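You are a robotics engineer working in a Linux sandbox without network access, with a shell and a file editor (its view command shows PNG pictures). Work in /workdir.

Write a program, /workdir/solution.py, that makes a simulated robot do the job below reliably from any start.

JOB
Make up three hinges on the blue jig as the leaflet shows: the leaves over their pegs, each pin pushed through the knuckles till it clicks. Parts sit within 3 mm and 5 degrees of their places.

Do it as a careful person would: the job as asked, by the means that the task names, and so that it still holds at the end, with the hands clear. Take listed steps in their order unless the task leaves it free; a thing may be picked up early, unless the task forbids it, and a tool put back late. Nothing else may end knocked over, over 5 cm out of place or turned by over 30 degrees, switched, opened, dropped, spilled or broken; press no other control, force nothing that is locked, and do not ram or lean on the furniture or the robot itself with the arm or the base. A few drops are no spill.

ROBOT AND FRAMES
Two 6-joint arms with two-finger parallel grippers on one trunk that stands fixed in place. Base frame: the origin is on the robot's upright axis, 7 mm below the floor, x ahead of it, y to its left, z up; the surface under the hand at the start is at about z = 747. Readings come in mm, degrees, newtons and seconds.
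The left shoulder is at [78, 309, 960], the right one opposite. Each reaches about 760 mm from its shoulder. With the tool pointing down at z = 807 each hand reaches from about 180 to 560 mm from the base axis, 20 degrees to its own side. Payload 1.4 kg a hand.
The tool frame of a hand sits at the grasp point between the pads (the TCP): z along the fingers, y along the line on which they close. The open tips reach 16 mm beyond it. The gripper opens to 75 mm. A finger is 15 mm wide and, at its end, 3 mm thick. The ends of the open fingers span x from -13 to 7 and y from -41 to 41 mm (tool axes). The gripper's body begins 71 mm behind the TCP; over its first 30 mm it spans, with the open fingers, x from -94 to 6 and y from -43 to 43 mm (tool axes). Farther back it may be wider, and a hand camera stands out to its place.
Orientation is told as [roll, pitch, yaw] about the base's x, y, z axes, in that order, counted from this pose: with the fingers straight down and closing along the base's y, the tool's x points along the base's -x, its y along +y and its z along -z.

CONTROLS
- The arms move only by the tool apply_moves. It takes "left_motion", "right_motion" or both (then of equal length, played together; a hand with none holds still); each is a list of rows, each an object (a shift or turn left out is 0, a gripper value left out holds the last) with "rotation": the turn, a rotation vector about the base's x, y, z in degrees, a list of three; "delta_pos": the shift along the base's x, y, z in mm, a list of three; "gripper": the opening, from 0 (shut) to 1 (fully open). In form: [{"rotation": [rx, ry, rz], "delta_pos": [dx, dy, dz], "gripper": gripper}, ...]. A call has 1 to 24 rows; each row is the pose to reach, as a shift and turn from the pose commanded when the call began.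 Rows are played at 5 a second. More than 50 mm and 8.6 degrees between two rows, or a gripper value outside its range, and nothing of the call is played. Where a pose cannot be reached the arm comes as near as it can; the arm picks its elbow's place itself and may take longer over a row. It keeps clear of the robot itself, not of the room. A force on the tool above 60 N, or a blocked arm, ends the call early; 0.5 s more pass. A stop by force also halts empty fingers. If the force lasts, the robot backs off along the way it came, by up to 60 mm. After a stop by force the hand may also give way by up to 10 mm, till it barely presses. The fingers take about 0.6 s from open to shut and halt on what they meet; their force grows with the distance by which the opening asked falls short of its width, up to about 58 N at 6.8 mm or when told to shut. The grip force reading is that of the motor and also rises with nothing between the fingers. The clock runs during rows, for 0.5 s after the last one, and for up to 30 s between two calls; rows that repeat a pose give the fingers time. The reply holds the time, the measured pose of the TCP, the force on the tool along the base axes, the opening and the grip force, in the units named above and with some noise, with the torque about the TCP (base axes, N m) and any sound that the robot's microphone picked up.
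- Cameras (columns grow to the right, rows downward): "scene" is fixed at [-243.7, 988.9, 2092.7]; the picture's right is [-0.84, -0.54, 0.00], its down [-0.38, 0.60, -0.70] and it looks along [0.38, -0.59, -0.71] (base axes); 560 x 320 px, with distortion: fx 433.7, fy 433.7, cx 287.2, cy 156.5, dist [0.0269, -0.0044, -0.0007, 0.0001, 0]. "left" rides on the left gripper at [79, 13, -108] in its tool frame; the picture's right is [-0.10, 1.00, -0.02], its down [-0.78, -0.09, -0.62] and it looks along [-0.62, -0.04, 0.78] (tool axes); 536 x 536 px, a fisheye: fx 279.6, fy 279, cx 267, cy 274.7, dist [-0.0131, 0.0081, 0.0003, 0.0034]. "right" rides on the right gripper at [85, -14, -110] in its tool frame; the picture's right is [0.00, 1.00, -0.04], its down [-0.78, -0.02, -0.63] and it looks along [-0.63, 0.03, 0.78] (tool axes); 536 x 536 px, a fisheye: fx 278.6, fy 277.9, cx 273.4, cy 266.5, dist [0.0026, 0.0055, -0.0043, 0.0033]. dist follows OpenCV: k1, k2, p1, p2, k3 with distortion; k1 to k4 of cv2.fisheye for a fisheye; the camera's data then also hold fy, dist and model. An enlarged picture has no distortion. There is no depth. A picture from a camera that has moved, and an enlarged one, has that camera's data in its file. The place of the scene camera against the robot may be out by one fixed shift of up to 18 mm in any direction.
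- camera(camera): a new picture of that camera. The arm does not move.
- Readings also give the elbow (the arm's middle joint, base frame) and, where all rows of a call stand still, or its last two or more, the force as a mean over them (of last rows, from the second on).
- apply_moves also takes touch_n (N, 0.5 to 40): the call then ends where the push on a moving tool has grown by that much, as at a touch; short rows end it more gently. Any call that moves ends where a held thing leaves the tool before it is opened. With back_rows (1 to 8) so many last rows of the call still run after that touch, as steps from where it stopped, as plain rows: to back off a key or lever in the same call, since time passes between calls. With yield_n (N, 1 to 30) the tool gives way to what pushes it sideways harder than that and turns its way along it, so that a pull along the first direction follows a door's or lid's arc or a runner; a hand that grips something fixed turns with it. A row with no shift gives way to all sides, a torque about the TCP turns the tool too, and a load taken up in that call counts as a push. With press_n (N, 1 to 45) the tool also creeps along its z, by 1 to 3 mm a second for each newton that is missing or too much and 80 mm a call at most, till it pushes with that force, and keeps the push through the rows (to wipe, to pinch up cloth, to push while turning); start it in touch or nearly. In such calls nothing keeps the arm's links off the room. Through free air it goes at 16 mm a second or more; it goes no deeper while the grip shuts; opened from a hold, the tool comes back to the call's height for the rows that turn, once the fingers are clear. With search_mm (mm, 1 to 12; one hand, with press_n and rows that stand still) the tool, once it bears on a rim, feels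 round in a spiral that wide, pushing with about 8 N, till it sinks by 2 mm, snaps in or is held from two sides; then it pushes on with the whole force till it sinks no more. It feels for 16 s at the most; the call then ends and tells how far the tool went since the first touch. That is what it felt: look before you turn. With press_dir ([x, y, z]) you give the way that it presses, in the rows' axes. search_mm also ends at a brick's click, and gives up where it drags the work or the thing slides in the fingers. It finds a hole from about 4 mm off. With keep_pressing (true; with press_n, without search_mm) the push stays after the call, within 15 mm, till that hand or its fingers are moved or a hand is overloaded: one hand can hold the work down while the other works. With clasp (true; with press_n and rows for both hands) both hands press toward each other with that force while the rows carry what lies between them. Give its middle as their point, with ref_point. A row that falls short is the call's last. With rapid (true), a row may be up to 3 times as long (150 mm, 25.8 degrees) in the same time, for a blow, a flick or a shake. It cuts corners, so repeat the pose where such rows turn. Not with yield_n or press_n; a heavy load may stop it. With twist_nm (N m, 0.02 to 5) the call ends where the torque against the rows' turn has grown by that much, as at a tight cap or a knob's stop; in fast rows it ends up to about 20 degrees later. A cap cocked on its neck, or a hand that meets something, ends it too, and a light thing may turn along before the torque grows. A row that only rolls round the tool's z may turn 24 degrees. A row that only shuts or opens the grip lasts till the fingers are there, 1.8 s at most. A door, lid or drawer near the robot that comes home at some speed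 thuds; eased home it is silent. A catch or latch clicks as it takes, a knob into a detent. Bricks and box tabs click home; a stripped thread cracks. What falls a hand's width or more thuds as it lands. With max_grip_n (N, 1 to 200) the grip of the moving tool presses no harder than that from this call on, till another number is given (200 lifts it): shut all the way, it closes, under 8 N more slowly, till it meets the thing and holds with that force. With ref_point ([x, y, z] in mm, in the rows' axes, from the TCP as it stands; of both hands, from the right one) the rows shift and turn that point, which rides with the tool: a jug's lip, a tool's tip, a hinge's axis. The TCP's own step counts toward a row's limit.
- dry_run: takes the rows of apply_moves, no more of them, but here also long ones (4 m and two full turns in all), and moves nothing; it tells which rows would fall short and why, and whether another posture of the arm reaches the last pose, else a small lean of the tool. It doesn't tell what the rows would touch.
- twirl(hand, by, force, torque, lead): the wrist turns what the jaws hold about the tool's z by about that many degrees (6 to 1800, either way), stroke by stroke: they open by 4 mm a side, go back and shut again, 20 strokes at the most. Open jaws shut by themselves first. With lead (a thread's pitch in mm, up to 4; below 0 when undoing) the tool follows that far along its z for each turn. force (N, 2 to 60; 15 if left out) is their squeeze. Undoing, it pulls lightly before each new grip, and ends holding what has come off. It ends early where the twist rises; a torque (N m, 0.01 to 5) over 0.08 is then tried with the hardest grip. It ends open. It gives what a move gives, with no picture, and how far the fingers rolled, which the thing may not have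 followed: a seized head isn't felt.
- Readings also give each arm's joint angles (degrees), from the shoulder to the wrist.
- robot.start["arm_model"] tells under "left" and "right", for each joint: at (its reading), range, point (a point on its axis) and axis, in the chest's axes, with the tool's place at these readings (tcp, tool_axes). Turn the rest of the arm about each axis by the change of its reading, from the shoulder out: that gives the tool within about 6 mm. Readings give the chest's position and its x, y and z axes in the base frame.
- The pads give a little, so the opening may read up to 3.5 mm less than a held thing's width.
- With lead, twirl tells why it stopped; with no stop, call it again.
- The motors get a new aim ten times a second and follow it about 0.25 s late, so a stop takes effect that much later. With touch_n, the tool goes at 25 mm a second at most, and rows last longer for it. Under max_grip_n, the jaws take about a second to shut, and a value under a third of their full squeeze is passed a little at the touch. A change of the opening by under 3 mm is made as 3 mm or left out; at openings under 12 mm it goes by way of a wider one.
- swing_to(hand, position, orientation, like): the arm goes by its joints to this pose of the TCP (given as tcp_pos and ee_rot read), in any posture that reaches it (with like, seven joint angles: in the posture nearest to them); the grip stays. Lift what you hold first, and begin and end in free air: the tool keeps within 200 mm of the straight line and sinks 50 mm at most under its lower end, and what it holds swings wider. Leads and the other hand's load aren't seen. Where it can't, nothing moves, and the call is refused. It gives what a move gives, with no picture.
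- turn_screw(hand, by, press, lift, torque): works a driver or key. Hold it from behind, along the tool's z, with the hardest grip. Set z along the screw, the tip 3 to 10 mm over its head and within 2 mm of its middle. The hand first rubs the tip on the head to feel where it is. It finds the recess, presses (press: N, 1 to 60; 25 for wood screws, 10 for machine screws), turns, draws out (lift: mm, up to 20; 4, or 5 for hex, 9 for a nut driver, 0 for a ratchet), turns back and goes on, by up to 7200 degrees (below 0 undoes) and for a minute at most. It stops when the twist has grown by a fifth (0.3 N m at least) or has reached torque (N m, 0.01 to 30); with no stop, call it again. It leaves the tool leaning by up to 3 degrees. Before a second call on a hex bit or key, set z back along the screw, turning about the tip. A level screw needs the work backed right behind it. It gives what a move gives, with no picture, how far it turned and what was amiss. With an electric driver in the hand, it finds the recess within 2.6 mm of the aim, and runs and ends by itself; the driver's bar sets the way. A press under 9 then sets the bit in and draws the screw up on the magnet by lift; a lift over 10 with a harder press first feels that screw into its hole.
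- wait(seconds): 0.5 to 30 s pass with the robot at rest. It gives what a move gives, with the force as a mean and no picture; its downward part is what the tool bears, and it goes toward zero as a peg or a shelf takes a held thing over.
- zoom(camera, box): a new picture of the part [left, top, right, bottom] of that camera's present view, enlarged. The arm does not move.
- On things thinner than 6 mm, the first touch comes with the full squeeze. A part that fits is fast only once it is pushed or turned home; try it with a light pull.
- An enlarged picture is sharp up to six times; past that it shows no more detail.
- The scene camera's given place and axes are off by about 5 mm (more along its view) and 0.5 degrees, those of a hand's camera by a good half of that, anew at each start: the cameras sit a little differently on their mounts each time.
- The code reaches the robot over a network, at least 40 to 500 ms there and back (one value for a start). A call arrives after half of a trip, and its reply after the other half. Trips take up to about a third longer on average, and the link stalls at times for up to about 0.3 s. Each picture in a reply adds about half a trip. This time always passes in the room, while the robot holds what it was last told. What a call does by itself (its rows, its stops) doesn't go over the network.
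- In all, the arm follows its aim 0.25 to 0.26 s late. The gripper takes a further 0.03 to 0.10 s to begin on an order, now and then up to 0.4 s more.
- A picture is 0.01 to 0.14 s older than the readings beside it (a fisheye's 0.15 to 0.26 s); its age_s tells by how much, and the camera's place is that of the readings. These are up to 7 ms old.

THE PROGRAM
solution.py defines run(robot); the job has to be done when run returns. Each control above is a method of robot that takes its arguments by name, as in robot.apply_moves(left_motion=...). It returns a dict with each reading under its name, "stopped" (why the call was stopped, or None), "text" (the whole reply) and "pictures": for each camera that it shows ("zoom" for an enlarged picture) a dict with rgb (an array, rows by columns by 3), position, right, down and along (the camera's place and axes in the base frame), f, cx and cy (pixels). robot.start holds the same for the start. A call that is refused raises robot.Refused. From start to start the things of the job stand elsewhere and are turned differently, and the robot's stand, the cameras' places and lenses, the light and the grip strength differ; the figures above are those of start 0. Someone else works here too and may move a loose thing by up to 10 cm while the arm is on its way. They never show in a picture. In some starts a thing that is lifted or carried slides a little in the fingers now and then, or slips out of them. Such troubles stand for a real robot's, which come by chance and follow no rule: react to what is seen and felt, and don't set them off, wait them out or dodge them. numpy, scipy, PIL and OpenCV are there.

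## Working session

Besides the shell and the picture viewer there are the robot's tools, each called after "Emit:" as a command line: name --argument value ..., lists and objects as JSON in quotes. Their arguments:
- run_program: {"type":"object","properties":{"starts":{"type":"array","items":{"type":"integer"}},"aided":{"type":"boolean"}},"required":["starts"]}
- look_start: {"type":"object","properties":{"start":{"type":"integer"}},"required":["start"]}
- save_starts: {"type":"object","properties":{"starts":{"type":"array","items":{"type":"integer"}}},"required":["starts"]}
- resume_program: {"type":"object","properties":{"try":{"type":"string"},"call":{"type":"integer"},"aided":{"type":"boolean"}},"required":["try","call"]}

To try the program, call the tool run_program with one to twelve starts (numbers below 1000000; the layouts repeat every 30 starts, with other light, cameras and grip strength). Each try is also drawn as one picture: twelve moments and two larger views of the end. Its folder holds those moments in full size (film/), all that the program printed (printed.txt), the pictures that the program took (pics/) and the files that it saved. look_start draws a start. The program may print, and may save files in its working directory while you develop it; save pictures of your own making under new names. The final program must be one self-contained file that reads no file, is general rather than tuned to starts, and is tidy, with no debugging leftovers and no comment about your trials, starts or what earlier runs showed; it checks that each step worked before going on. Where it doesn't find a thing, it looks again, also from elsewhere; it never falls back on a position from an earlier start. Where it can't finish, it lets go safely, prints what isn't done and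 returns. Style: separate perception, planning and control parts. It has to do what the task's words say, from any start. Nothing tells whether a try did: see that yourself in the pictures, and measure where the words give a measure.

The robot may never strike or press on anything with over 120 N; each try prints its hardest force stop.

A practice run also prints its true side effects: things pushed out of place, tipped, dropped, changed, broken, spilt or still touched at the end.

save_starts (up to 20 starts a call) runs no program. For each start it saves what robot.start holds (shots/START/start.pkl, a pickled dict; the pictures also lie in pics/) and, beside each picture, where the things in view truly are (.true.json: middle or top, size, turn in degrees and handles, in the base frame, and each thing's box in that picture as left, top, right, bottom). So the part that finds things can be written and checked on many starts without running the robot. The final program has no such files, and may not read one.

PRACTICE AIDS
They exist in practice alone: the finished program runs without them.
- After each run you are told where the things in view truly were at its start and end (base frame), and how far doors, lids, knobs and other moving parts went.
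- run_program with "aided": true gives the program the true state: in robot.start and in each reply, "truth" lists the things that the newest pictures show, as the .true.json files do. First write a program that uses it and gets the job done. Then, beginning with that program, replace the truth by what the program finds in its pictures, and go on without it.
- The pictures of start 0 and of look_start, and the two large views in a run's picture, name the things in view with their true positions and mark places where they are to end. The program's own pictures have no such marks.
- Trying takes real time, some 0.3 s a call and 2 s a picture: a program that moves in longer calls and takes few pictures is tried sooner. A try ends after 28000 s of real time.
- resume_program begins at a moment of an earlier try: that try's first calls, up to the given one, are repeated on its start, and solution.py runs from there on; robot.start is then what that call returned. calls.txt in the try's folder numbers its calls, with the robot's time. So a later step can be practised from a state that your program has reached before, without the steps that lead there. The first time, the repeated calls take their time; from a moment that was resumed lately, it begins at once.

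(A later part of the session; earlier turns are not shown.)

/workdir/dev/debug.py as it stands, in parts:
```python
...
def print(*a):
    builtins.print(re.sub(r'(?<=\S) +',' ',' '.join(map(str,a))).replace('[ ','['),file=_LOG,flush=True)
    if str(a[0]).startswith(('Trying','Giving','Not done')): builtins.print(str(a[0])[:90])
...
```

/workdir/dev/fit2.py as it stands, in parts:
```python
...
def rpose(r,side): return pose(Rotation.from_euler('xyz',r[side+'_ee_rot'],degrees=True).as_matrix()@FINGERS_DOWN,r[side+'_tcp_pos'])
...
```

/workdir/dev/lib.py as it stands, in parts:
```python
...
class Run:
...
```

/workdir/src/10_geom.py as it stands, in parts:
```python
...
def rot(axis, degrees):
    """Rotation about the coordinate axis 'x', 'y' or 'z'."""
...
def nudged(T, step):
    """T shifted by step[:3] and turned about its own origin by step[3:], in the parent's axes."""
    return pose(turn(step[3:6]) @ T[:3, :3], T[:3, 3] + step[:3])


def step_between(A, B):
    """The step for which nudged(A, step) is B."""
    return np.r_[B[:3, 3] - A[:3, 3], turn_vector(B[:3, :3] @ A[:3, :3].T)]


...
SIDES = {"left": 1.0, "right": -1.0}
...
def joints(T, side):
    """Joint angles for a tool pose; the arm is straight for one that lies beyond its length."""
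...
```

View /tmp/m.png

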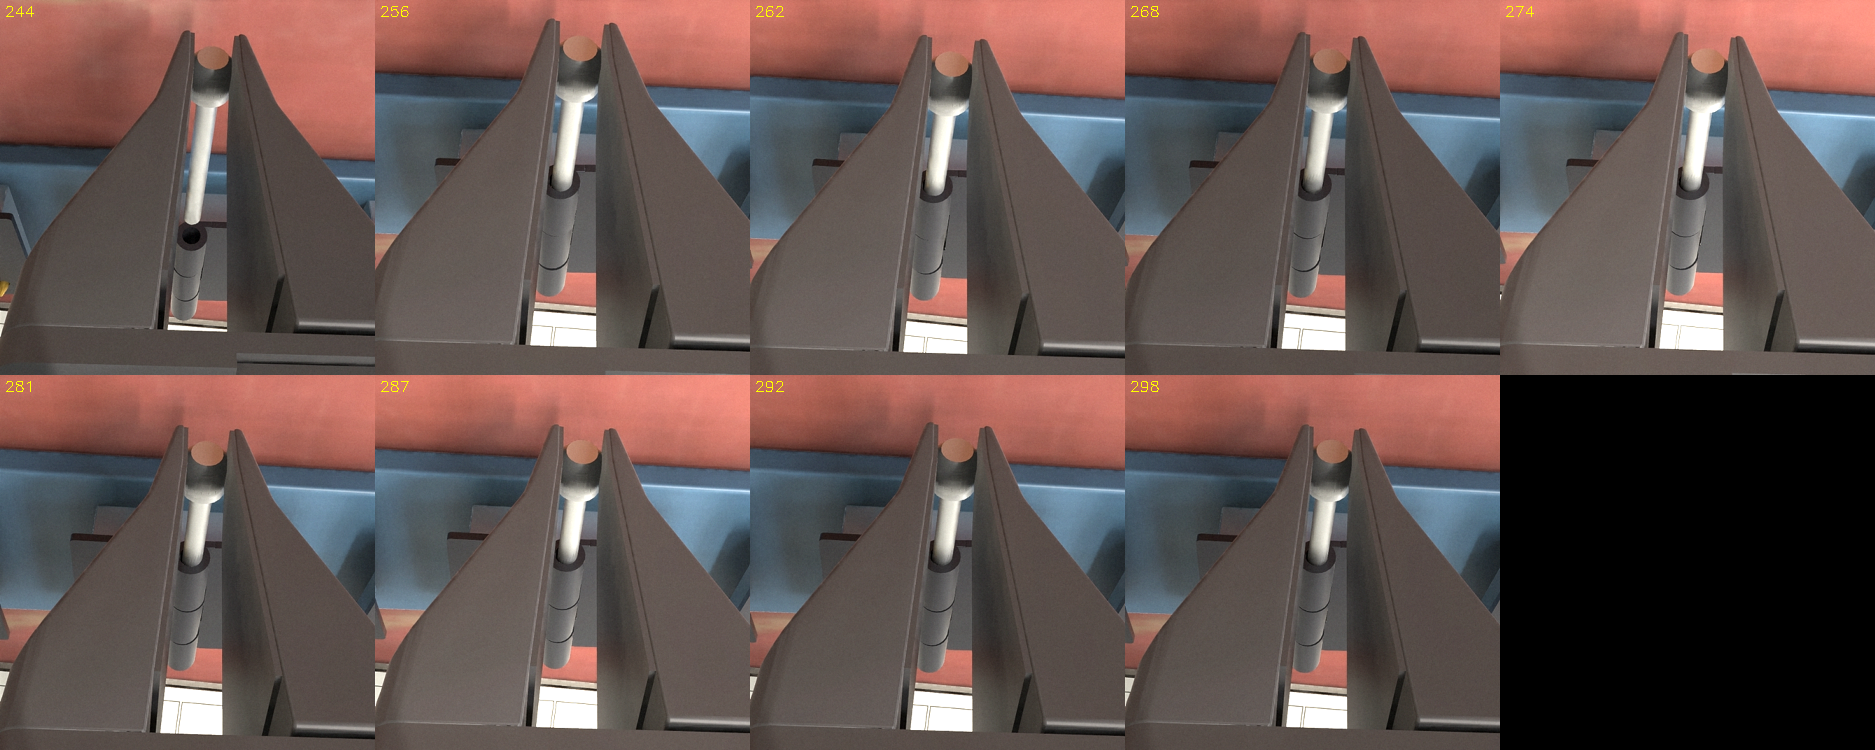

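```bash
cd /workdir && cat > /tmp/a.py <<'E'
exec(open('/workdir/dev/lib.py').read())
r=Run('013_start10')
t=r.calls[256][2]['truth']
print(type(t)); 
for x in (t if isinstance(t,list) else t['things'])[:14]: print(str(x)[:330])
E
python3 /tmp/a.py
```

```text
<class 'list'>
{'name': 'two-knuckle leaf', 'centre': [563.0, -123.0, 768.0], 'size': [42.0, 12.0, 73.0], 'yaw': -80.0, 'tilt': 90, 'foot_top_z': [762.0, 774.0]}
{'name': 'one-knuckle leaf', 'centre': [569.0, -153.0, 768.0], 'size': [42.0, 12.0, 73.0], 'yaw': -80.0, 'tilt': 90, 'foot_top_z': [762.0, 774.0]}
{'name': 'two-knuckle leaf', 'centre': [528.0, 76.0, 768.0], 'size': [42.0, 12.0, 73.0], 'yaw': -80.0, 'tilt': 90, 'foot_top_z': [762.0, 774.0]}
{'name': 'one-knuckle leaf', 'centre': [533.0, 46.0, 768.0], 'size': [42.0, 12.0, 73.0], 'yaw': -80.0, 'tilt': 90, 'foot_top_z': [762.0, 774.0]}
{'name': 'two-knuckle leaf', 'centre': [546.0, -23.0, 768.0], 'size': [42.0, 12.0, 73.0], 'yaw': -80.0, 'tilt': 90, 'foot_top_z': [762.0, 774.0]}
{'name': 'one-knuckle leaf', 'centre': [551.0, -54.0, 768.0], 'size': [42.0, 12.0, 73.0], 'yaw': -80.0, 'tilt': 90, 'foot_top_z': [762.0, 774.0]}
{'name': 'hinge pin', 'centre': [520.0, -274.0, 756.0], 'size': [12.0, 12.0, 85.0], 'yaw': -80.0, 'tilt': 90, 'foot_top_z': [750.0, 763.0]}
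{'name': 'hinge pin', 'centre': [498.0, -47.0, 768.0], 'size': [12.0, 12.0, 85.0], 'yaw': -81.0, 'tilt': 91, 'foot_top_z': [761.0, 775.0]}
{'name': 'hinge pin', 'centre': [528.0, -351.0, 756.0], 'size': [12.0, 12.0, 85.0], 'yaw': -78.0, 'tilt': 90, 'foot_top_z': [750.0, 763.0]}
{'name': 'hinge leaflet', 'centre': [785.0, 63.0, 873.0], 'size': [430.0, 197.0, 272.0], 'yaw': -90.0, 'tilt': 0, 'foot_top_z': [737.0, 1009.0]}
```

```bash
cd /workdir && cat > dev/pushlog.py <<'E'
exec(open('/workdir/dev/lib.py').read())
r=Run(sys.argv[1]); a,b=int(sys.argv[2]),int(sys.argv[3])
for n in range(a,b+1):
    name,kw,rep=r.calls[n]
    if name in('zoom','camera') and rep.get('truth'):
        side=r.sights[n]['side']; m=max(k for k in r.calls if k<n and r.calls[k][0]=='apply_moves'); p=r.calls[m][2]
        tcp=np.array(p[side+'_tcp_pos'])
        near=lambda nm:min([x for x in rep['truth'] if x['name'].startswith(nm)],key=lambda x:np.linalg.norm(np.array(x['centre'])-tcp-[30,0,0]),default=dict(centre=[0,0,0],yaw=0,tilt=0,foot_top_z=[0,0]))
        f=lambda x:' '.join(f'{v:.0f}' for v in x['centre']+[x['yaw'],x['tilt']]+x['foot_top_z'])
        print(n,'|',f(near('hinge pin')),'|',f(near('two')),'|',f(near('one')),'| F',p[side+'_ft_force'],'rot',p[side+'_ee_rot'],'gap',p[side+'_finger_gap'])
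E
python3 dev/pushlog.py 013_start10 241 430;  python3 dev/pushlog.py 013_start10 555 620
```

```text
242 | 457 -55 792 -80 90 785 798 | 546 -23 768 -80 90 762 774 | 551 -54 768 -80 90 762 774 | F [-1.2, -2.0, 0.3] rot [-0.1, -11.1, 9.8] gap 9.7
244 | 461 -54 767 -81 91 760 774 | 546 -23 768 -80 90 762 774 | 551 -54 768 -80 90 762 774 | F [0.4, -0.7, 0.2] rot [-0.5, -11.7, 9.0] gap 9.7
256 | 498 -47 768 -81 91 761 775 | 546 -23 768 -80 90 762 774 | 551 -54 768 -80 90 762 774 | F [-1.0, -1.2, -0.8] rot [0.1, -12.0, 8.7] gap 9.9
262 | 500 -47 770 -80 89 762 777 | 546 -23 768 -79 89 762 775 | 552 -54 768 -80 90 762 774 | F [-3.9, -0.9, 0.1] rot [-0.7, -10.9, 9.1] gap 9.9
268 | 501 -47 767 -80 90 760 774 | 546 -23 768 -79 90 762 774 | 552 -54 768 -80 90 762 774 | F [-7.5, -1.3, 0.9] rot [0.0, -12.4, 9.4] gap 9.9
274 | 502 -47 767 -80 91 760 775 | 546 -23 768 -79 90 762 774 | 552 -54 768 -80 90 762 774 | F [-8.5, -2.2, 1.0] rot [0.0, -13.0, 9.2] gap 9.9
281 | 508 -46 768 -80 90 761 775 | 546 -23 768 -79 90 762 774 | 552 -54 768 -81 90 762 774 | F [-12.9, -3.5, 0.4] rot [0.1, -13.5, 9.0] gap 9.9
287 | 509 -46 768 -80 90 761 775 | 546 -23 768 -79 90 762 774 | 552 -54 768 -81 90 762 774 | F [-16.3, -4.1, 0.7] rot [0.5, -12.9, 8.9] gap 9.9
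292 | 509 -46 767 -80 91 760 775 | 546 -23 768 -79 90 762 774 | 552 -54 768 -81 90 762 774 | F [-17.3, -4.0, 1.6] rot [0.7, -12.8, 8.9] gap 9.9
298 | 510 -46 767 -80 91 760 775 | 546 -23 768 -79 90 762 774 | 552 -54 768 -81 90 762 774 | F [-18.8, -3.3, 1.3] rot [0.8, -12.6, 8.8] gap 9.9
307 | 520 -274 756 -80 90 750 763 | 563 -123 768 -80 90 762 774 | 569 -153 768 -80 90 762 774 | F [-1.7, 0.2, 0.1] rot [1.5, -11.7, 9.7] gap 74.6
312 | 520 -274 756 -80 90 750 763 | 563 -123 768 -80 90 762 774 | 569 -153 768 -80 90 762 774 | F [0.7, -0.2, -0.1] rot [1.3, -10.7, 9.6] gap 20.9
321 | 519 -274 778 -80 90 772 785 | 563 -123 768 -80 90 762 774 | 569 -153 768 -80 90 762 774 | F [0.2, 0.3, -1.4] rot [1.7, -10.5, 9.6] gap 9.9
323 | 457 -53 787 -80 90 780 794 | 546 -23 768 -79 90 762 774 | 551 -54 768 -80 90 762 774 | F [1.8, 0.7, -0.3] rot [-0.2, -10.4, 10.2] gap 9.9
325 | 459 -51 767 -79 90 760 774 | 545 -23 772 -79 99 761 784 | 551 -54 770 -80 92 761 779 | F [-1.7, 0.5, 0.4] rot [0.2, -10.9, 9.9] gap 9.9
337 | 459 -55 769 -79 95 759 780 | 545 -23 771 -78 96 761 780 | 551 -54 769 -80 90 762 776 | F [1.0, 0.8, -1.0] rot [0.2, -10.8, 9.7] gap 9.9
349 | 464 -54 769 -79 96 758 780 | 545 -23 771 -78 96 761 780 | 551 -54 769 -80 90 762 776 | F [1.4, 0.8, -0.7] rot [0.7, -9.0, 9.4] gap 10.0
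361 | 463 -51 768 -79 95 757 778 | 545 -23 771 -78 96 761 780 | 551 -54 769 -80 90 762 776 | F [1.6, 1.2, -0.8] rot [0.9, -3.7, 9.4] gap 10.0
378 | 493 -42 769 -78 97 757 781 | 546 -23 768 -79 90 762 774 | 551 -54 768 -80 90 762 774 | F [-1.9, 0.9, 0.5] rot [0.6, -3.2, 8.6] gap 10.0
383 | 493 -42 771 -79 97 759 784 | 546 -23 768 -79 89 762 774 | 551 -54 768 -80 90 762 774 | F [-1.1, 0.5, -0.9] rot [0.7, -3.2, 8.4] gap 10.0
388 | 539 -31 790 -77 107 771 809 | 546 -23 768 -79 90 762 774 | 551 -54 768 -80 90 762 774 | F [0.1, 0.1, -0.3] rot [2.4, -13.2, 7.1] gap 10.0
392 | 543 -29 774 -79 96 762 785 | 546 -23 768 -79 90 762 774 | 551 -54 768 -80 90 762 774 | F [-0.9, 1.4, 3.8] rot [2.4, -3.2, 8.6] gap 10.0
398 | 544 -29 775 -79 97 763 787 | 546 -23 768 -79 90 762 774 | 551 -54 768 -80 90 762 774 | F [-4.2, 0.4, 3.9] rot [1.6, -3.6, 8.5] gap 10.0
404 | 545 -29 776 -79 97 764 789 | 546 -23 768 -79 90 762 774 | 551 -54 768 -80 90 762 774 | F [-6.8, 0.5, 3.9] rot [1.7, -4.2, 8.3] gap 10.0
409 | 545 -29 777 -79 98 764 790 | 546 -23 768 -79 90 762 774 | 551 -54 768 -80 90 762 774 | F [-1.2, 4.4, 4.5] rot [1.0, -4.4, 8.2] gap 10.0
415 | 508 -47 767 -79 91 760 774 | 546 -23 768 -79 90 762 774 | 551 -54 768 -80 90 762 774 | F [-10.7, -1.4, 3.2] rot [1.5, -3.1, 8.0] gap 10.0
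421 | 545 -29 776 -79 96 764 788 | 546 -23 768 -79 90 762 774 | 551 -54 768 -80 90 762 774 | F [-11.9, 0.8, 7.5] rot [2.7, -4.0, 7.9] gap 10.0
556 | 458 -55 799 -80 91 792 805 | 546 -23 768 -79 90 762 774 | 551 -54 768 -80 90 762 774 | F [-0.7, -1.3, 0.1] rot [-0.3, -11.5, 8.7] gap 9.9
558 | 460 -53 774 -80 91 767 781 | 546 -23 768 -79 91 762 774 | 551 -54 768 -80 90 762 774 | F [0.9, 0.8, 1.5] rot [-0.2, -11.7, 8.3] gap 9.9
576 | 494 -47 775 -80 93 766 784 | 546 -23 768 -79 91 762 774 | 551 -54 768 -80 90 762 774 | F [-4.6, -1.2, -0.2] rot [0.7, -10.8, 8.3] gap 9.9
581 | 494 -46 774 -80 94 765 784 | 546 -23 769 -79 91 762 775 | 551 -54 768 -80 90 762 774 | F [-6.3, -1.5, 1.6] rot [0.3, -11.0, 8.8] gap 9.7
586 | 494 -46 774 -80 95 764 784 | 546 -23 769 -79 92 762 776 | 551 -54 768 -80 90 762 774 | F [-6.4, -0.1, 1.9] rot [0.6, -11.6, 8.8] gap 9.7
592 | 494 -46 773 -79 95 763 784 | 546 -23 769 -79 93 762 777 | 551 -54 768 -80 90 762 774 | F [-16.2, -5.6, 4.2] rot [1.0, -11.6, 8.7] gap 9.9
598 | 495 -45 773 -79 95 763 784 | 546 -23 769 -79 93 762 777 | 552 -54 768 -80 90 762 775 | F [-16.7, -3.7, 3.2] rot [1.1, -11.6, 8.7] gap 9.9
604 | 495 -44 773 -79 96 762 784 | 546 -23 769 -79 93 762 777 | 552 -54 768 -81 90 762 775 | F [-16.1, -2.0, 3.5] rot [1.3, -11.6, 8.5] gap 9.9
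610 | 495 -44 772 -79 96 761 784 | 546 -23 769 -79 93 762 777 | 552 -54 768 -81 90 762 775 | F [-18.0, -1.3, 5.2] rot [1.6, -12.0, 8.5] gap 9.9
615 | 496 -43 772 -79 96 761 784 | 546 -23 769 -79 93 762 777 | 552 -54 768 -81 90 762 775 | F [-22.7, -4.3, 3.1] rot [1.6, -11.8, 8.3] gap 9.9
```

```bash
cd /workdir && cat > dev/pushall.py <<'E'
exec(open('/workdir/dev/lib.py').read())
import re
for d in sorted(glob.glob(f'/workdir/runs/{sys.argv[1]}_start*')):
    r=Run(os.path.basename(d))
    for l in open(d+'/dev.txt'):
        m=re.match(r'\[(\d+)-(\d+)\] \d+s (place_pin|resume_pin) (\w+)',l)
        if not m: continue
        a,b=int(m[1]),int(m[2]); out=[]; p=None
        for n in range(a,b+1):
            name,kw,rep=r.calls[n]
            if 'heard: snap' in rep['text']: out.append('SNAP')
            if name in('zoom',) and rep.get('truth'):
                side=r.sights[n]['side']; k=max(k for k in r.calls if k<n and r.calls[k][0]=='apply_moves'); p=r.calls[k][2]
                tcp=np.array(p[side+'_tcp_pos'])
                near=lambda nm:min([x for x in rep['truth'] if x['name'].startswith(nm)],key=lambda x:np.linalg.norm(np.array(x['centre'])-tcp-[50,0,0]),default=None)
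                pin,two,one=near('hinge pin'),near('two'),near('one')
                if not(pin and two and one): continue
                ax=rot('z',two['yaw']+90)[:,0]; ax=ax*np.sign(ax[0])
                x=(np.array(pin['centre'])-np.array(two['centre']))@ax+7
                out.append(f"{x:.0f}:{-np.array(p[side+'_ft_force'])@ax:.0f}")
        if p: print(os.path.basename(d)[4:],m[4],side[0],f"p{-p[side+'_ee_rot'][1]:.0f}",' '.join(out))
E
python3 dev/pushall.py 013
```

```text
start0 left r p17 -77:1 -75:-2 -41:4 -37:3 -33:7 -32:11 -16:11 SNAP 0:13 -1:-1
start0 middle r p17 -82:-0 -42:2 -40:4 -34:7 -33:9 -32:11 -19:13 -6:13 SNAP 1:-2
start0 right r p18 -79:1 -47:2 -45:3 -46:6 -46:8 -46:10 -46:11 -24:7 -5:12 SNAP -0:-1
start10 middle r p13 -82:-0 -44:1 -43:4 -42:8 -41:9 -35:13 -34:17 -34:18 -33:19
start10 middle r p4 -83:2 -84:-1 -79:-2 -79:-2 -36:2 -36:1 -1:-0 3:1 4:4 5:7 5:0 5:11 5:12
start10 middle r p12 -83:-1 -49:5 -48:6 -35:6 -35:17 -35:17 -34:16 -34:18 -33:23
start4 middle r p11 -80:0 -43:1 -40:2 -39:4 -33:8 -32:12 -31:13 -17:15 SNAP -1:16 -0:1
start4 right r p10 -82:1
start4 right r p10 -83:-0
start4 right r p13 -82:-0
start4 right r p14 -83:-1 -85:-1 -87:-0 -86:-1 -50:1 -34:2 -20:0 -5:2 1:2 1:5 0:10 0:11 1:14 1:16 1:19 1:21
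start4 left l p19 -81:0 -43:1 -40:3 -37:4 -32:7 -32:17 -32:14 -31:16 -14:17 SNAP 1:21 -0:1
start7 left r p18 -88:0 -50:-1 -42:4 -39:6 -35:9 -35:11 -34:11 -34:17 -19:17 -5:17 SNAP -1:0
start7 middle r p18 -86:-2 -51:1 -43:3 -42:6 -36:9 -36:11 -35:13 -34:16 -21:17 -7:17 SNAP 0:-1
start7 right r p19 -87:-1 -50:-1 -41:2 -35:5 -34:8 -32:10 -20:11 -3:10 SNAP 0:-1
start8 right r p16 -88:0 -52:3 -44:2 -37:7 -37:9 -36:11 -9:2 SNAP 1:1
start8 middle r p22 -88:0 -52:5 -44:3 -43:7 -37:11 -36:11 -36:13 -36:20 -35:20 -9:18 SNAP -1:-2
start8 left l p19 -88:1 -50:1 -45:3 -38:6 -38:7 -37:11 -36:12 -22:14 -4:15 SNAP -0:-1
start9 middle r p13 -84:0
start9 middle r p13 -85:1 -48:2 -43:3 -36:5 -35:4 -7:8 SNAP 1:-0
start9 right r p14 -87:1
start9 left l p13 -85:-0
start9 right r p13 -87:0 -45:2 -43:4 -36:6 -35:10 -13:6 SNAP 0:9 -0:0
start9 left l p14 -85:-1
start9 left l p13 -87:-0 -45:2 -43:5 -43:9 -35:9 -4:6 SNAP -1:-1
```

```bash
cd /workdir && cp solution.py /tmp/solution_013.py; ls dev tools; cat > /tmp/a.py <<'E'
exec(open('/workdir/dev/lib.py').read())
r=Run('013_start10')
for n in list(range(257,304)):
    name,kw,p=r.calls[n]
    if name=='apply_moves': print(n,p['right_tcp_pos'],p['right_ee_rot'],p['right_ft_force'],p['right_ft_torque'],p['right_joint angles'][3:])
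print(r.calls[302][2]['text'])
print(r.start['arm_model']['right'])
E
python3 /tmp/a.py | cut -c1-1500; sed -n 60,106p src/10_geom.py
```

```text
dev:
aid.py
cal1.py
cal2.py
debug.py
exp1.py
expl.py
find1.py
find2.py
find3.py
find4.py
find5.py
fit1.py
fit2.py
fit3.py
fit4.py
fit5.py
fit6.py
fit7.py
fit8.py
gamma.py
kin.py
lag.py
lag2.py
lib.py
plan1.py
pushall.py
pushlog.py
shapefit.py
small.py
stiff.py

tools:
build.sh
mont.py
257 [457.6, -60.9, 779.7] [-0.4, -11.4, 9.0] [-2.4, -0.7, -1.2] [0.02, 0.05, 0.01] [74.7, 42.8, 94.6, 21.3]
258 [458.4, -61.3, 779.3] [-0.5, -11.1, 9.1] [-1.2, -1.0, 0.0] [-0.06, 0.08, 0.04] [73.9, 43.4, 94.5, 21.2]
259 [458.7, -60.9, 780.7] [-0.7, -11.0, 9.1] [-3.0, -0.4, -0.7] [0.0, 0.08, -0.04] [73.3, 44.1, 94.6, 21.2]
260 [459.1, -60.8, 780.8] [-0.5, -11.0, 9.0] [-2.6, -1.4, -0.4] [-0.03, 0.13, 0.0] [73.2, 44.1, 94.5, 21.2]
261 [459.6, -60.7, 781.2] [-0.7, -10.9, 9.1] [-3.9, -0.9, 0.1] [0.01, 0.16, 0.04] [72.7, 44.5, 94.6, 21.1]
263 [460.1, -61.1, 776.8] [0.0, -12.3, 9.2] [-3.3, 0.5, -0.1] [0.01, 0.03, 0.0] [75.9, 40.8, 94.4, 20.8]
264 [460.4, -61.2, 776.5] [0.0, -12.4, 9.3] [-6.4, -1.2, 1.2] [-0.02, 0.05, 0.02] [76.0, 40.7, 94.5, 20.7]
265 [460.7, -61.2, 777.2] [0.0, -12.3, 9.4] [-6.4, -1.6, 0.8] [-0.01, 0.04, 0.02] [75.6, 41.0, 94.4, 20.7]
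266 [461.0, -61.2, 776.9] [-0.1, -12.5, 9.4] [-6.8, 0.0, -1.0] [-0.04, 0.06, 0.03] [75.7, 40.7, 94.5, 20.6]
267 [461.3, -61.2, 777.1] [0.0, -12.4, 9.4] [-7.5, -1.3, 0.9] [0.03, 0.03, -0.03] [75.4, 41.1, 94.5, 20.6]
269 [461.6, -60.9, 776.3] [0.2, -13.1, 9.2] [-4.9, -0.2, -0.3] [-0.02, 0.13, 0.04] [76.7, 39.6, 94.5, 20.7]
270 [461.8, -60.8, 775.9] [0.1, -13.2, 9.3] [-5.6, -1.4, 1.6] [0.06, 0.01, -0.06] [76.8, 39.4, 94.7, 20.7]
271 [462.3, -60.7, 776.3] [0.0, -13.0, 9.2] [-9.7, -2.9, 1.1] [-0.04, 0.11, 0.0] [76.0, 40.1, 94.7, 20.8]
272 [462.8, -60.7, 776.0] [0.0, -13.2, 9.2] [-8.5, -1.4, 0.7] [0.02, -0.02, 0.02] [76.3, 39.7, 94.7, 20.8]
273 [463.0, -60.3, 776.5] [0.0, -13.0, 9.2] [-8.5, -2.2, 1.0] [0.06, 0.01, -0.03] [75.7, 40.3, 94.7, 20.8]
275 [463.1, -60.3, 776.4] [0.2, -13.6, 9.2] [-6.4, -0.3, 1.2] [0.06, 0.12, 0.02] [76.8, 39.0, 94.7, 20.7]
276 [468.8, -59.0, 777.2] [0.2, -14.6, 9.1] [-10.0, -1.6, -0.5] [0.05, 0.14, 0.05] [76.3, 38.4, 95.1, 20.7]
277 [469.3, -59.1, 777.1] [0.1, -13.9, 9.1] [-11.7, -2.8, -0.1] [0.04, 0.0, -0.03] [74.8, 39.8, 94.9, 20.7]
278 [469.6, -58.9, 777.5] [-0.1, -13.5, 9.1] [-11.6, -2.6, 0.3] [-0.04, 0.19, -0.01] [73.6, 40.9, 94.9, 20.7]
279 [469.9, -58.8, 777.1] [0.1, -13.6, 9.0] [-10.0, -1.0, 0.8] [0.03, 0.02, -0.01] [73.9, 40.6, 94.8, 20.7]
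280 [470.1, -58.7, 777.2] [0.1, -13.5, 9.0] [-12.9, -3.5, 0.4] [0.06, 0.07, -0.01] [73.6, 40.8, 94.8, 20.7]
282 [470.7, -59.0, 778.1] [0.5, -13.0, 9.1] [-13.6, -2.2, 1.0] [-0.02, 0.06, -0.06] [72.8, 41.6, 94.1, 20.4]
283 [471.0, -58.9, 778.1] [0.6, -12.9, 9.0] [-12.1, -1.3, 0.4] [0.05, 0.07, -0.04] [72.6, 41.7, 94.1, 20.4]
284 [471.2, -58.9, 778.2] [0.5, -13.0, 9.1] [-13.2, -3.4, -0.2] [0.04, 0.16, -0.03] [72.6, 41.7, 94.1, 20.4]
285 [471.7, -58.8, 778.0] [0.6, -13.0, 8.9] [-14.3, -3.4, 0.8] [0.03, 0.07, -0.05] [72.5, 41.7, 94.1, 20.5]
286 [472.0, -58.7, 777.5] [0.5, -12.9, 8.9] [-16.3, -4.1, 0.7] [0.08, 0.06, -0.03] [72.3, 41.8, 94.1, 20.5]
288 [472.0, -58.9, 777.9] [0.5, -12.7, 9.1] [-16.0, -4.5, 0.9] [-0.02, 0.21, -0.04] [71.7, 42.4, 94.0, 20.4]
289 [472.4, -58.6, 777.7] [0.6, -12.7, 8.9] [-13.2, -2.8, 0.4] [0.12, 0.01, -0.02] [71.5, 42.4, 94.0, 20.5]
290 [472.5, -58.6, 777.6] [0.6, -12.7, 8.9] [-16.3, -3.5, 0.1] [0.03, 0.24, -0.05] [71.4, 42.5, 94.0, 20.5]
291 [472.7, -58.6, 777.5] [0.7, -12.8, 8.9] [-17.3, -4.0, 1.6] [0.02, 0.15, -0.03] [71.7, 42.1, 93.9, 20.4]
293 [473.1, -58.5, 777.4] [0.7, -12.8, 8.9] [-17.9, -2.5, 0.0] [0.04, 0.11, -0.05] [71.5, 42.2, 93.9, 20.5]
294 [473.7, -58.4, 777.4] [0.7, -12.7, 8.8] [-14.6, -2.4, 2.0] [0.04, 0.13, 0.0] [71.2, 42.5, 93.8, 20.5]
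295 [474.0, -58.5, 777.5] [0.7, -12.6, 8.9] [-18.2, -3.1, -0.2] [-0.06, 0.14, 0.03] [70.9, 42.7, 93.8, 20.4]
296 [474.4, -58.2, 777.6] [0.8, -12.5, 8.8] [-20.6, -4.4, 0.6] [0.05, 0.14, -0.04] [70.6, 43.0, 93.7, 20.4]
297 [474.5, -58.2, 777.4] [0.8, -12.6, 8.8] [-18.8, -3.3, 1.3] [0.02, 0.18, 0.01] [70.7, 42.8, 93.7, 20.4]
299 [474.8, -58.2, 777.3] [0.9, -12.9, 8.8] [-20.4, -3.7, 1.0] [0.08, 0.13, -0.03] [71.2, 42.2, 93.7, 20.4]
300 [474.9, -58.1, 777.2] [0.8, -12.9, 8.8] [-20.7, -4.1, 1.0] [0.01, 0.31, 0.01] [71.0, 42.3, 93.8, 20.4]
301 [475.3, -58.0, 777.3] [0.8, -12.9, 8.7] [-21.6, -4.8, 0.9] [0.03, 0.14, -0.02] [70.8, 42.5, 93.8, 20.5]
302 [465.1, -60.8, 778.8] [1.0, -10.5, 9.4] [-3.4, -1.1, -0.3] [-0.01, 0.15, 0.03] [71.1, 44.7, 92.7, 20.0]
303 [473.0, -56.8, 778.9] [1.2, -12.7, 9.3] [1.0, -0.1, -0.3] [0.02, 0.02, 0.01] [71.2, 42.5, 93.3, 20.0]
time: 411.9
left_tcp_pos: [293.7, 423.9, 954.5]
left_ee_rot: [-1.0, -3.9, -3.7]
left_ft_force: [-0.4, -0.2, -0.6]
left_ft_torque: [-0.01, 0.01, 0.01]
left_finger_gap: 75.0
left_grip_force: 0.1
left_joint angles: [-25.1, 4.2, 0.0, 105.5, 67.4, 87.2, -28.7]
left_elbow: [95.9, 317.1, 1223.0]
right_tcp_pos: [465.1, -60.8, 778.8]
right_ee_rot: [1.0, -10.5, 9.4]
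right_ft_force: [-3.4, -1.1, -0.3]
right_ft_torque: [-0.01, 0.15, 0.03]
right_finger_gap: 9.9
right_grip_force: 58.9
right_joint angles: [29.7, 54.0, 0.0, 71.1, 44.7, 92.7, 20.0]
right_elbow: [263.1, -184.1, 1115.2]
right joints allow a turn about the tool's z of: [100.0, -140.0]
chest position: [0.1, 0.1, 960.0]
chest axes: [[1.0, 0.0, 0.0], [0.0, 1.0, 0.0], [0.0, 0.0, 1.0]]
stops so far: 1
stopped in row 5 (right hand): the arm was blocked; the commanded pose is now the measured one
{'at': [-41.75, 4.14, 0.0, 104.47, 71.08, 90.62, -41.5], 'range': [[-148.0, 173.0], [-88.0, 118.0], [0.0, 0.0], [2.0, 175.0], [-88.0, 88.0], [2.0, 178.0], [-118.0, 118.0]], 'point': [[60.0, -300.0, -40.9], [74.9, -313.3, 0.0], [74.9, -313.3, 0.0], [89.2, -326.0, 263.3], [276.7, -493.4, 242.0], [306.4, -519.9, 168.2], [276.8, -494.1, 132.7]], 'axis': [[0.0, 0.0, 1.0], [0.6659, 0.746, 0.0], [0.0, 0.0, 0.0], [0.6659, 0.746, 0.0], [0.6659, 0.746, 0.0], [-0.746, 0.6659, -0.0054], [-0.0031, -0.0116, -0.9999]], 'slides': [False, False, False, False, False, False, False], 'tcp': [232.4, -495.4, 1.8], 'tool_axes': [[-1.0, 0.0045, 0.0031], [0.0045, 0.9999, -0.0117], [-0.0031, -0.0116, -0.9999]]}


def wrap(degrees):
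    return (degrees + 180.0) % 360.0 - 180.0


def unit(v):
    return v / (np.linalg.norm(v, axis=-1, keepdims=True) + 1e-12)


SIDES = {"left": 1.0, "right": -1.0}
FINGERS_DOWN = np.diag([-1.0, 1.0, -1.0])
SHOULDER_X, SHOULDER_Y, SHOULDER_Z, SHOULDER_OUT = 60.0, 300.0, 960.0, 20.0
UPPER_ARM, FOREARM, FOREARM_BEND, WRIST = 264.0, 252.24, 13.76, 74.0
WRIST_TO_TCP = np.array([44.0, 0.0, 166.3])


def shoulder(side):
    return np.array([SHOULDER_X, SHOULDER_Y * SIDES[side], SHOULDER_Z])


def forward(q, side):
    """Tool pose for six joint angles, counted alike for both arms."""
    slopes = np.radians([q[1], q[1] + q[2] - FOREARM_BEND, q[1] + q[2] + q[3]])
    links = np.array([UPPER_ARM, FOREARM, WRIST])
    wrist = np.array([SHOULDER_OUT + links @ np.sin(slopes), 0.0, links @ np.cos(slopes)])
    swing = rot("z", q[0])
    R = swing @ rot("y", q[1] + q[2] + q[3] - 180) @ rot("x", q[4]) @ rot("z", q[5]) @ FINGERS_DOWN
    return pose(R, shoulder(side) + swing @ wrist + R @ WRIST_TO_TCP)


def joints(T, side):
    """Joint angles for a tool pose; the arm is straight for one that lies beyond its length."""
    wrist = T[:3, 3] - T[:3, :3] @ WRIST_TO_TCP - shoulder(side)
    swing = np.arctan2(wrist[1], wrist[0])
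    M = rot("z", -np.degrees(swing)) @ T[:3, :3] @ FINGERS_DOWN
    lean = np.arctan2(M[0, 2], M[2, 2])
    out = np.hypot(wrist[0], wrist[1]) - SHOULDER_OUT + WRIST * np.sin(lean)
    up = wrist[2] + WRIST * np.cos(lean)
    cosine = (out ** 2 + up ** 2 - UPPER_ARM ** 2 - FOREARM ** 2) / (2 * UPPER_ARM * FOREARM)
    bend = np.arccos(min(max(cosine, -1.0), 1.0))
    lift = np.arctan2(out, up) - np.arctan2(FOREARM * np.sin(bend), UPPER_ARM + FOREARM * np.cos(bend))
    elbow = bend + np.radians(FOREARM_BEND)
    return np.degrees([swing, lift, elbow, lean + np.pi - lift - elbow,
                       -np.arcsin(np.clip(M[1, 2], -1, 1)), np.arctan2(M[1, 0], M[1, 1])])
```

```bash
cd /workdir && cat > solution.py <<'E'
import numpy as np, re
def run(robot):
    def show(tag,r):
        odd=[l for l in r['text'].split('\n') if not re.match(r'time|(left|right)_|chest|(left|right) joints allow|stops so far',l)]
        print(tag,r['time'],r['right_tcp_pos'],r['right_ee_rot'],r['right_ft_force'],r['right_ft_torque'],odd)
    d=[0.985,0.174,-0.05]
    for f in (24,28,32):
        r=robot.apply_moves(right_motion=[{}]*10,press_n=f,press_dir=d); show(f,r)
        r=robot.apply_moves(right_motion=[{}]*3); show('still',r)
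E
```

```text
(no output)
```

Emit:
resume_program --try "013_start10" --call 297 --aided true

```text
start 10: the program ran to its end; ended at 414 s after 6 calls; force stops 0; side effects: hg pin1 is still touched; picture: runs/014_start10/film.png
truly, at the start (base frame, mm): two-knuckle leaf middle [644.0, -328.0, 756.0], turned -69.0 degrees; one-knuckle leaf middle [641.0, -234.0, 756.0], turned -90.0 degrees; two-knuckle leaf middle [553.0, 258.0, 756.0], turned -87.0 degrees; one-knuckle leaf middle [532.0, 348.0, 756.0], turned -95.0 degrees; two-knuckle leaf middle [553.0, 189.0, 756.0], turned -80.0 degrees; one-knuckle leaf middle [657.0, -392.0, 756.0], turned -80.0 degrees; hinge pin middle [520.0, -274.0, 756.0], turned -80.0 degrees; hinge pin middle [527.0, -316.0, 756.0], turned -80.0 degrees; hinge pin middle [528.0, -351.0, 756.0], turned -78.0 degrees
truly, at the end (base frame, mm): two-knuckle leaf middle [563.0, -123.0, 768.0], turned -80.0 degrees; one-knuckle leaf middle [569.0, -153.0, 768.0], turned -80.0 degrees; two-knuckle leaf middle [528.0, 76.0, 768.0], turned -80.0 degrees; one-knuckle leaf middle [533.0, 46.0, 768.0], turned -80.0 degrees; two-knuckle leaf middle [546.0, -23.0, 768.0], turned -79.0 degrees; one-knuckle leaf middle [551.0, -54.0, 768.0], turned -80.0 degrees; hinge pin middle [520.0, -274.0, 756.0], turned -80.0 degrees; hinge pin middle [508.0, -46.0, 767.0], turned -79.0 degrees; hinge pin middle [528.0, -351.0, 756.0], turned -78.0 degrees; hinge leaflet middle [785.0, 63.0, 873.0], turned -90.0 degrees
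24 406.9 [465.6, -60.6, 780.1] [0.1, -7.0, 9.6] [-4.1, -1.6, 0.6] [-0.01, 0.07, 0.03] ['stopped in row 7 (right hand): the arm was blocked; the commanded pose is now the measured one']
still 408.1 [466.2, -59.9, 780.3] [0.1, -7.3, 9.6] [-1.9, -0.5, 1.3] [-0.02, 0.11, 0.02] []
28 410.6 [464.0, -62.0, 785.0] [-1.6, 5.1, 10.2] [-8.8, -1.5, 6.9] [0.03, -0.11, -0.04] ["right hand out of reach, approached as far as the arm can: row 9 (row 9: the arm can't take that pose from this posture; short by 0.0 mm and 0.0 degrees)"]
still 411.8 [464.2, -61.9, 785.2] [-1.6, 5.1, 10.2] [-6.8, 0.7, 4.4] [-0.03, 0.05, 0.03] []
32 412.6 [464.2, -61.9, 785.2] [-1.6, 5.1, 10.2] [-6.8, 0.2, 5.2] [-0.03, 0.08, -0.04] ["right hand out of reach, approached as far as the arm can: row 1 (row 1: the arm can't take that pose from this posture; short by 0.0 mm and 0.0 degrees)"]
still 413.8 [464.2, -61.9, 785.2] [-1.6, 5.1, 10.2] [-6.3, 0.4, 3.7] [-0.05, 0.11, -0.01] []
```

```bash
cd /workdir && cat dev/stiff.py | head -30; grep -l "blocked" runs/*/dev.txt runs/*/printed.txt
```

```text
exec(open('/workdir/dev/lib.py').read())
def jac(q,side):
    T=forward(q,side); J=np.array([step_between(T,forward(q+1e-3*e,side))/1e-3 for e in np.eye(6)]).T
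    J[:3]*=np.degrees(1)/1000; return J
def commands(r):
    st=pickle.load(open(f"/workdir/shots/{r.dir.split('start')[-1]}/start.pkl",'rb'))
    cmd={s:rpose(st,s) for s in SIDES}; out=[]
    for n,name,kw,rep in r.log:
        for s in SIDES:
            if s+'_motion' in kw:
                row=kw[s+'_motion'][-1]; cmd[s]=nudged(cmd[s],np.r_[row['delta_pos'],row['rotation']]); out.append((n,s,cmd[s],rep))
    return out
if __name__=='__main__':
  for name in ('011_start1','011_start2','011_start3'):
    r=Run(name); D=[];Tq=[]
    for n,s,c,rep in commands(r):
        q=joints(rpose(rep,s),s); d=joints(c,s)-q; W=np.r_[rep[s+'_ft_force'],rep[s+'_ft_torque']]
        if np.abs(d).max()>1.0 and s=='right': D.append(d); Tq.append(-jac(q,s).T@W); last=(q,d,W,Tq[-1])
    D=np.array(D);Tq=np.array(Tq); k=(D*Tq).sum(0)/(D*D).sum(0); print(name,len(D),'K Nm/rad',np.degrees(k),'res',(Tq-k*D).std(0),'d rms',D.std(0)); print(last)
runs/012_start3/dev.txt
runs/013_start10/dev.txt
runs/013_start4/dev.txt
runs/013_start10/printed.txt
runs/013_start4/printed.txt
runs/014_start10/printed.txt
```

```bash
cd /workdir && cat > /tmp/a.py <<'E'
__name__='x'
exec(open('/workdir/dev/stiff.py').read())
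for name in ('012_start3','013_start10','013_start4'):
    r=Run(name); cmd={s:rpose(r.start,s) for s in SIDES}; hist=[]
    for n,nm,kw,rep in r.log:
        for s in SIDES:
            if s+'_motion' in kw:
                row=kw[s+'_motion'][-1]; cmd[s]=nudged(cmd[s],np.r_[row['delta_pos'],row['rotation']])
                if rep['stopped'] and 'blocked' in rep['stopped']:
                    for h in hist[-2:]+[(n,cmd[s],hist[-1][2])]:
                        P=rpose(h[2],s); print(name,h[0],(joints(h[1],s)-joints(P,s)).round(1),step_between(P,h[1]).round(0),np.linalg.norm(step_between(P,h[1])[:3]).round(),h[2][s+'_ft_force'],joints(h[1],s).round())
                    print(rep['stopped'][:80])
                hist.append((n,cmd[s],rep))
                if rep['stopped'] or 'out of reach' in rep['text']: cmd[s]=rpose(rep,s)
E
python3 /tmp/a.py
```

```text
Traceback (most recent call last):
  File "/tmp/a.py", line 4, in <module>
    r=Run(name); cmd={s:rpose(r.start,s) for s in SIDES}; hist=[]
                              ^^^^^^^
AttributeError: 'Run' object has no attribute 'start'
```

```bash
cd /workdir && sed -i "s/r=Run(name); cmd=/r=Run(name); r.start=getattr(r,'start',None) or pickle.load(open('shots\/3\/start.pkl','rb')); cmd=/" /tmp/a.py; python3 /tmp/a.py
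```

```text
012_start3 320 [ -3.   -2.4  -5.  -25.6  -9.4   0.4] [131.  48.  97.  17. -29.  -8.] 170.0 [-18.6, -5.6, 0.0] [ 42.  42.  84.   4. -20. -31.]
012_start3 322 [ -3.2  -2.5  -5.3 -27.4 -10.1   0.3] [139.  49. 106.  18. -32.  -9.] 182.0 [-20.2, -6.3, -0.4] [ 41.  42.  84.   2. -20. -31.]
012_start3 323 [ -3.4  -2.6  -5.8 -28.9 -11.    0.3] [147.  49. 115.  18. -34. -10.] 193.0 [-20.2, -6.3, -0.4] [ 41.  42.  83.   1. -21. -31.]
stopped in row 7 (right hand): the arm was blocked; the commanded pose is now th
013_start10 300 [ -2.3  -2.   -5.1 -27.6  -7.   -0. ] [144.  30.  87.  11. -33.  -6.] 171.0 [-20.7, -4.1, 1.0] [ 27.  52.  66.  15. -11. -20.]
013_start10 301 [ -2.4  -2.2  -5.  -28.5  -7.1   0.1] [147.  30.  91.  11. -34.  -6.] 176.0 [-21.6, -4.8, 0.9] [ 27.  52.  66.  14. -11. -20.]
013_start10 302 [ -2.5  -2.1  -5.3 -29.2  -7.3   0.1] [151.  30.  95.  12. -35.  -6.] 180.0 [-21.6, -4.8, 0.9] [ 27.  52.  65.  13. -11. -20.]
stopped in row 5 (right hand): the arm was blocked; the commanded pose is now th
013_start10 424 [ -2.4  -5.7   6.6 -28.7  -6.2   1.2] [118.  12.  40.   7. -28.  -3.] 125.0 [-7.6, 2.2, 8.5] [ 26.  73.  26.  48.  -5. -19.]
013_start10 425 [ -2.6  -5.1   5.4 -28.9  -6.1   1.3] [122.  12.  41.   7. -28.  -3.] 129.0 [-11.6, 0.8, 6.9] [ 26.  74.  23.  49.  -5. -19.]
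013_start10 426 [ -2.7  -5.7   6.3 -30.5  -6.3   1.3] [126.  13.  44.   8. -29.  -4.] 134.0 [-11.6, 0.8, 6.9] [ 26.  74.  24.  47.  -5. -19.]
stopped in row 5 (right hand): the arm was blocked (hand on something outside); 
013_start10 613 [ -2.4  -0.6  -5.2 -32.2  -7.7   1. ] [157.  35.  83.  12. -37.  -5.] 181.0 [-22.0, -3.1, 3.8] [ 28.  52.  69.  10. -11. -21.]
013_start10 614 [ -2.5  -0.7  -5.2 -33.2  -7.8   1. ] [161.  36.  87.  13. -38.  -6.] 186.0 [-22.7, -4.3, 3.1] [ 28.  52.  68.   9. -11. -21.]
013_start10 616 [ -2.6  -0.7  -5.2 -34.3  -8.    1. ] [165.  35.  90.  13. -39.  -6.] 191.0 [-22.7, -4.3, 3.1] [ 28.  52.  68.   8. -11. -21.]
stopped in row 5 (right hand): the arm was blocked; the commanded pose is now th
013_start4 661 [ -3.8  -1.   -4.9 -26.8 -11.3   0.5] [149. -22.  75.   0. -34.  -9.] 168.0 [-20.3, 4.8, 4.9] [ 16.  38.  91.   5. -17. -27.]
013_start4 662 [ -3.9  -1.   -5.2 -27.6 -11.6   0.4] [153. -22.  79.   0. -35.  -9.] 173.0 [-21.9, 5.1, 5.0] [ 16.  38.  91.   4. -17. -27.]
013_start4 663 [ -4.   -1.   -5.4 -28.3 -11.9   0.4] [157. -23.  82.   0. -36. -10.] 178.0 [-21.9, 5.1, 5.0] [ 15.  38.  91.   3. -17. -27.]
stopped in row 5 (right hand): the arm was blocked; the commanded pose is now th
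```

```bash
cd /workdir && cat > /tmp/a.py <<'E'
import glob,re,numpy as np
for d in sorted(glob.glob('/workdir/runs/01[23]_start*')):
    rows=[]
    for l in open(d+'/dev.txt'):
        m=re.match(r'   push ([\d.]+) \[(\S+)',l)
        if m: rows.append((float(m[1]),float(m[2])))
        m=re.match(r'\[(\d+)-(\d+)\] \d+s place_pin (\w+)',l)
        if m and rows:
            a=np.array(rows); s=a[(a[:,1]>-24)&(a[:,1]<-2)]
            print(d[14:],m[3],'max',a[:,0].max(),'slide',s[:,0].tolist()[:12]); rows=[]
E
python3 /tmp/a.py
```

```text
012_start3 2 max 24.0 slide []
012_start5 2 max 7.5 slide [7.5, 7.5, 7.5]
012_start5 0 max 6.0 slide [6.0, 6.0]
012_start6 1 max 9.0 slide [9.0, 8.0]
012_start6 2 max 15.0 slide [15.0]
012_start6 0 max 12.0 slide [12.0]
012_start8 2 max 17.0 slide [17.0, 17.0, 17.0]
012_start8 1 max 12.0 slide [12.0]
012_start8 0 max 18.0 slide [18.0]
013_start0 left max 11.6 slide [11.2, 11.3, 11.5, 11.4, 11.5, 11.5]
013_start0 middle max 13.5 slide [13.5, 13.3, 13.3, 13.2, 13.3]
013_start0 right max 14.9 slide [14.9, 12.1]
013_start10 middle max 21.4 slide [19.6]
013_start10 middle max 18.7 slide [0.0, 1.3, 1.9]
013_start10 middle max 21.3 slide []
013_start4 middle max 15.6 slide [15.5, 15.4, 15.2, 14.8]
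013_start4 right max 22.0 slide [0.4, 0.4, 0.4, 0.2, 0.3, 0.4]
013_start4 left max 18.7 slide [18.7, 18.5, 18.1, 17.9]
013_start7 left max 17.7 slide [17.2, 16.8, 16.4, 16.4]
013_start7 middle max 18.2 slide [18.2, 17.9, 17.1, 16.9]
013_start7 right max 12.1 slide [11.9, 11.7, 11.8, 11.6, 11.7]
013_start8 right max 13.8 slide [13.8]
013_start8 middle max 19.9 slide [19.9]
013_start8 left max 15.9 slide [15.9, 15.9, 15.7, 15.7, 15.7, 15.5]
013_start9 middle max 10.5 slide [10.5]
013_start9 right max 8.9 slide [8.9, 8.0]
013_start9 left max 10.8 slide [10.8, 9.7]
```

```bash
cd /workdir && for s in 4 9; do echo start $s; awk '/pick hin/{f=1} f' runs/013_start$s/dev.txt | grep -v "^   push\|^   seen\|scan" | cut -c1-150 | head -32; done
```

```text
start 4
[229-230] 339s pick hin right p10 at [-90 -269 -30 0 -10 -1] gap-width 63.9 hold None h37 h38
Trying again: the hinge pin does not lie where it was seen
[234-235] 346s pick hin right p10 at [-85 -268 -36 0 -10 -1] gap-width 63.9 hold None h39 h38
Trying again: the hinge pin does not lie where it was seen
[241-242] 357s pick hin right p10 at [-88 -269 -32 0 -9 -1] gap-width 63.9 hold None h38 h36
Trying again: the hinge pin does not lie where it was seen
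[246-247] 364s pick hin right p10 at [-90 -269 -29 0 -8 -1] gap-width 63.9 hold None h40 h38
Trying again: the hinge pin does not lie where it was seen
[251-252] 371s pick hin right p15 at [-90 -267 -28 0 -7 -1] gap-width 63.9 hold None h37 h38
Trying again: the hinge pin does not lie where it was seen
[257-258] 378s pick hin right p10 at [-89 -269 -30 0 -8 -1] gap-width 63.9 hold None h40 h35
Trying again: the hinge pin does not lie where it was seen
[262-263] 386s pick hin right p15 at [-91 -268 -27 0 -7 -1] gap-width 63.9 hold None h41 h38
Trying again: the hinge pin does not lie where it was seen
[267-268] 393s pick hin right p10 at [-88 -268 -33 0 -9 -1] gap-width 63.9 hold None h38 h38
Trying again: the hinge pin does not lie where it was seen
[272-273] 400s pick hin right p10 at [-88 -268 -33 0 -10 -1] gap-width 63.9 hold None h39 h39
Trying again: the hinge pin does not lie where it was seen
[279-280] 410s pick hin right p10 at [-86 -267 -36 0 -11 -1] gap-width 63.9 hold None h39 h39
Trying again: the hinge pin does not lie where it was seen
[286-287] 420s pick hin right p10 at [-91 -269 -28 0 -8 -1] gap-width 63.9 hold None h39 h39
Trying again: the hinge pin does not lie where it was seen
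[291-292] 427s pick hin right p10 at [-89 -268 -30 0 -8 -1] gap-width 63.9 hold None h40 h37
Trying again: the hinge pin does not lie where it was seen
[296-297] 434s pick hin right p10 at [-87 -268 -33 0 -9 -1] gap-width 63.9 hold None h38 h37
Trying again: the hinge pin does not lie where it was seen
[301-302] 441s pick hin right p10 at [-88 -268 -32 0 -9 -1] gap-width 63.9 hold None h38 h35
Trying again: the hinge pin does not lie where it was seen
[306-307] 448s pick hin right p10 at [-90 -268 -28 0 -8 -1] gap-width 63.9 hold None h49 h45
Trying again: the hinge pin does not lie where it was seen
[311-312] 455s pick hin right p10 at [-89 -268 -29 0 -8 -1] gap-width 63.9 hold None h42 h37
Trying again: the hinge pin does not lie where it was seen
start 9
[265-266] 374s pick hin right p15 at [-100 -264 -26 0 11 3] gap-width 63.2 hold None h36 h40
Trying again: the hinge pin does not lie where it was seen
[270-271] 381s pick hin right p15 at [-87 -277 -37 0 2 0] gap-width 63.2 hold None h43 h35
Trying again: the hinge pin does not lie where it was seen
[275-287] 400s pick hin right p15 at [-100 -316 -7 0 0 0] gap-width -0.9 hold [0.5 0. 0.6 0. -0.3 -0. ] h69 h69 h79 h75
[288-291] 407s place_pin middle j55 j55 h53 h53
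Trying again: the hinge pin is not seen in the hand
[293-296] 415s lower [-115 0 -20 0 0 8] -> [-111 2 -14 0 -1 8] 
[297-298] 418s pick hin right p15 at [-99 -214 -15 0 -3 -2] gap-width 63.2 hold None h32 h49
Trying again: the hinge pin does not lie where it was seen
[302-312] 435s pick hin right p15 at [-100 -271 -8 0 0 0] gap-width -1.2 hold [1.5 -0. 0.3 -0.1 -0.1 -0.2] h78 h76 h71 h74
      [353] ['heard: snap']
   seated? 0.7 [-0.7 -0.1 -0. -0. -0.2 -0.1]
[313-358] 503s place_pin middle j55 j55 h63 h63 j77 j70 j67 j62 j64 j63 j61 h70
[359-372] 527s pick hin left p15 at [-111 2 -14 0 -1 8] gap-width -1.2 hold [-0.9 -0.3 0. -0. 0.1 -0.1] h83 h81 h56 h57
Trying again: the hinge pin is not seen in the hand
[374-377] 535s lower [-115 0 -20 0 0 8] -> [-113 -1 -14 0 -1 8] 
[378-381] 545s pick hin right p15 at [-82 -231 -39 0 2 0] gap-width 62.9 hold None h42 h44
Trying again: the hinge pin does not lie where it was seen
[390-399] 573s pick hin left p15 at [-113 -1 -14 0 -1 8] gap-width -1.2 hold [-0.3 -0.5 -0.3 -0.1 -0.2 0.1] h85 h79 h59 h56
Trying again: the hinge pin is not seen in the hand
[401-403] 580s lower [-115 0 -20 0 0 8] -> [-115 -1 -13 0 0 8] 
[404-413] 597s pick hin right p15 at [-100 -224 -8 0 0 0] gap-width -1.2 hold [-0.4 -0.1 0.2 -0.1 0.1 -0. ] h74 h77 h71 h70
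[414-417] 603s place_pin right j52 j52 h58 h58
Trying again: the hinge pin is not seen in the hand
[419-422] 611s lower [-115 -100 -20 0 0 8] -> [-110 -99 -15 0 -1 8] 
[423-432] 629s pick hin left p15 at [-115 -1 -13 0 0 8] gap-width -1.2 hold [-0.8 -0.1 -0.2 -0.1 -0.6 -1.1] h66 h56 h82 h72 h73
[433-436] 634s place_pin left j60 h58 h58
Trying again: the hinge pin is not seen in the hand
[438-441] 642s lower [-115 100 -20 0 0 8] -> [-112 97 -14 -1 -1 8] 
[442-453] 662s pick hin right p15 at [-110 -99 -15 0 -1 8] gap-width -1.2 hold [-0.7 -0. -0. 0.1 0.3 0.1] h67 h67 h80 h65 h65
      [490] ['heard: snap']
```

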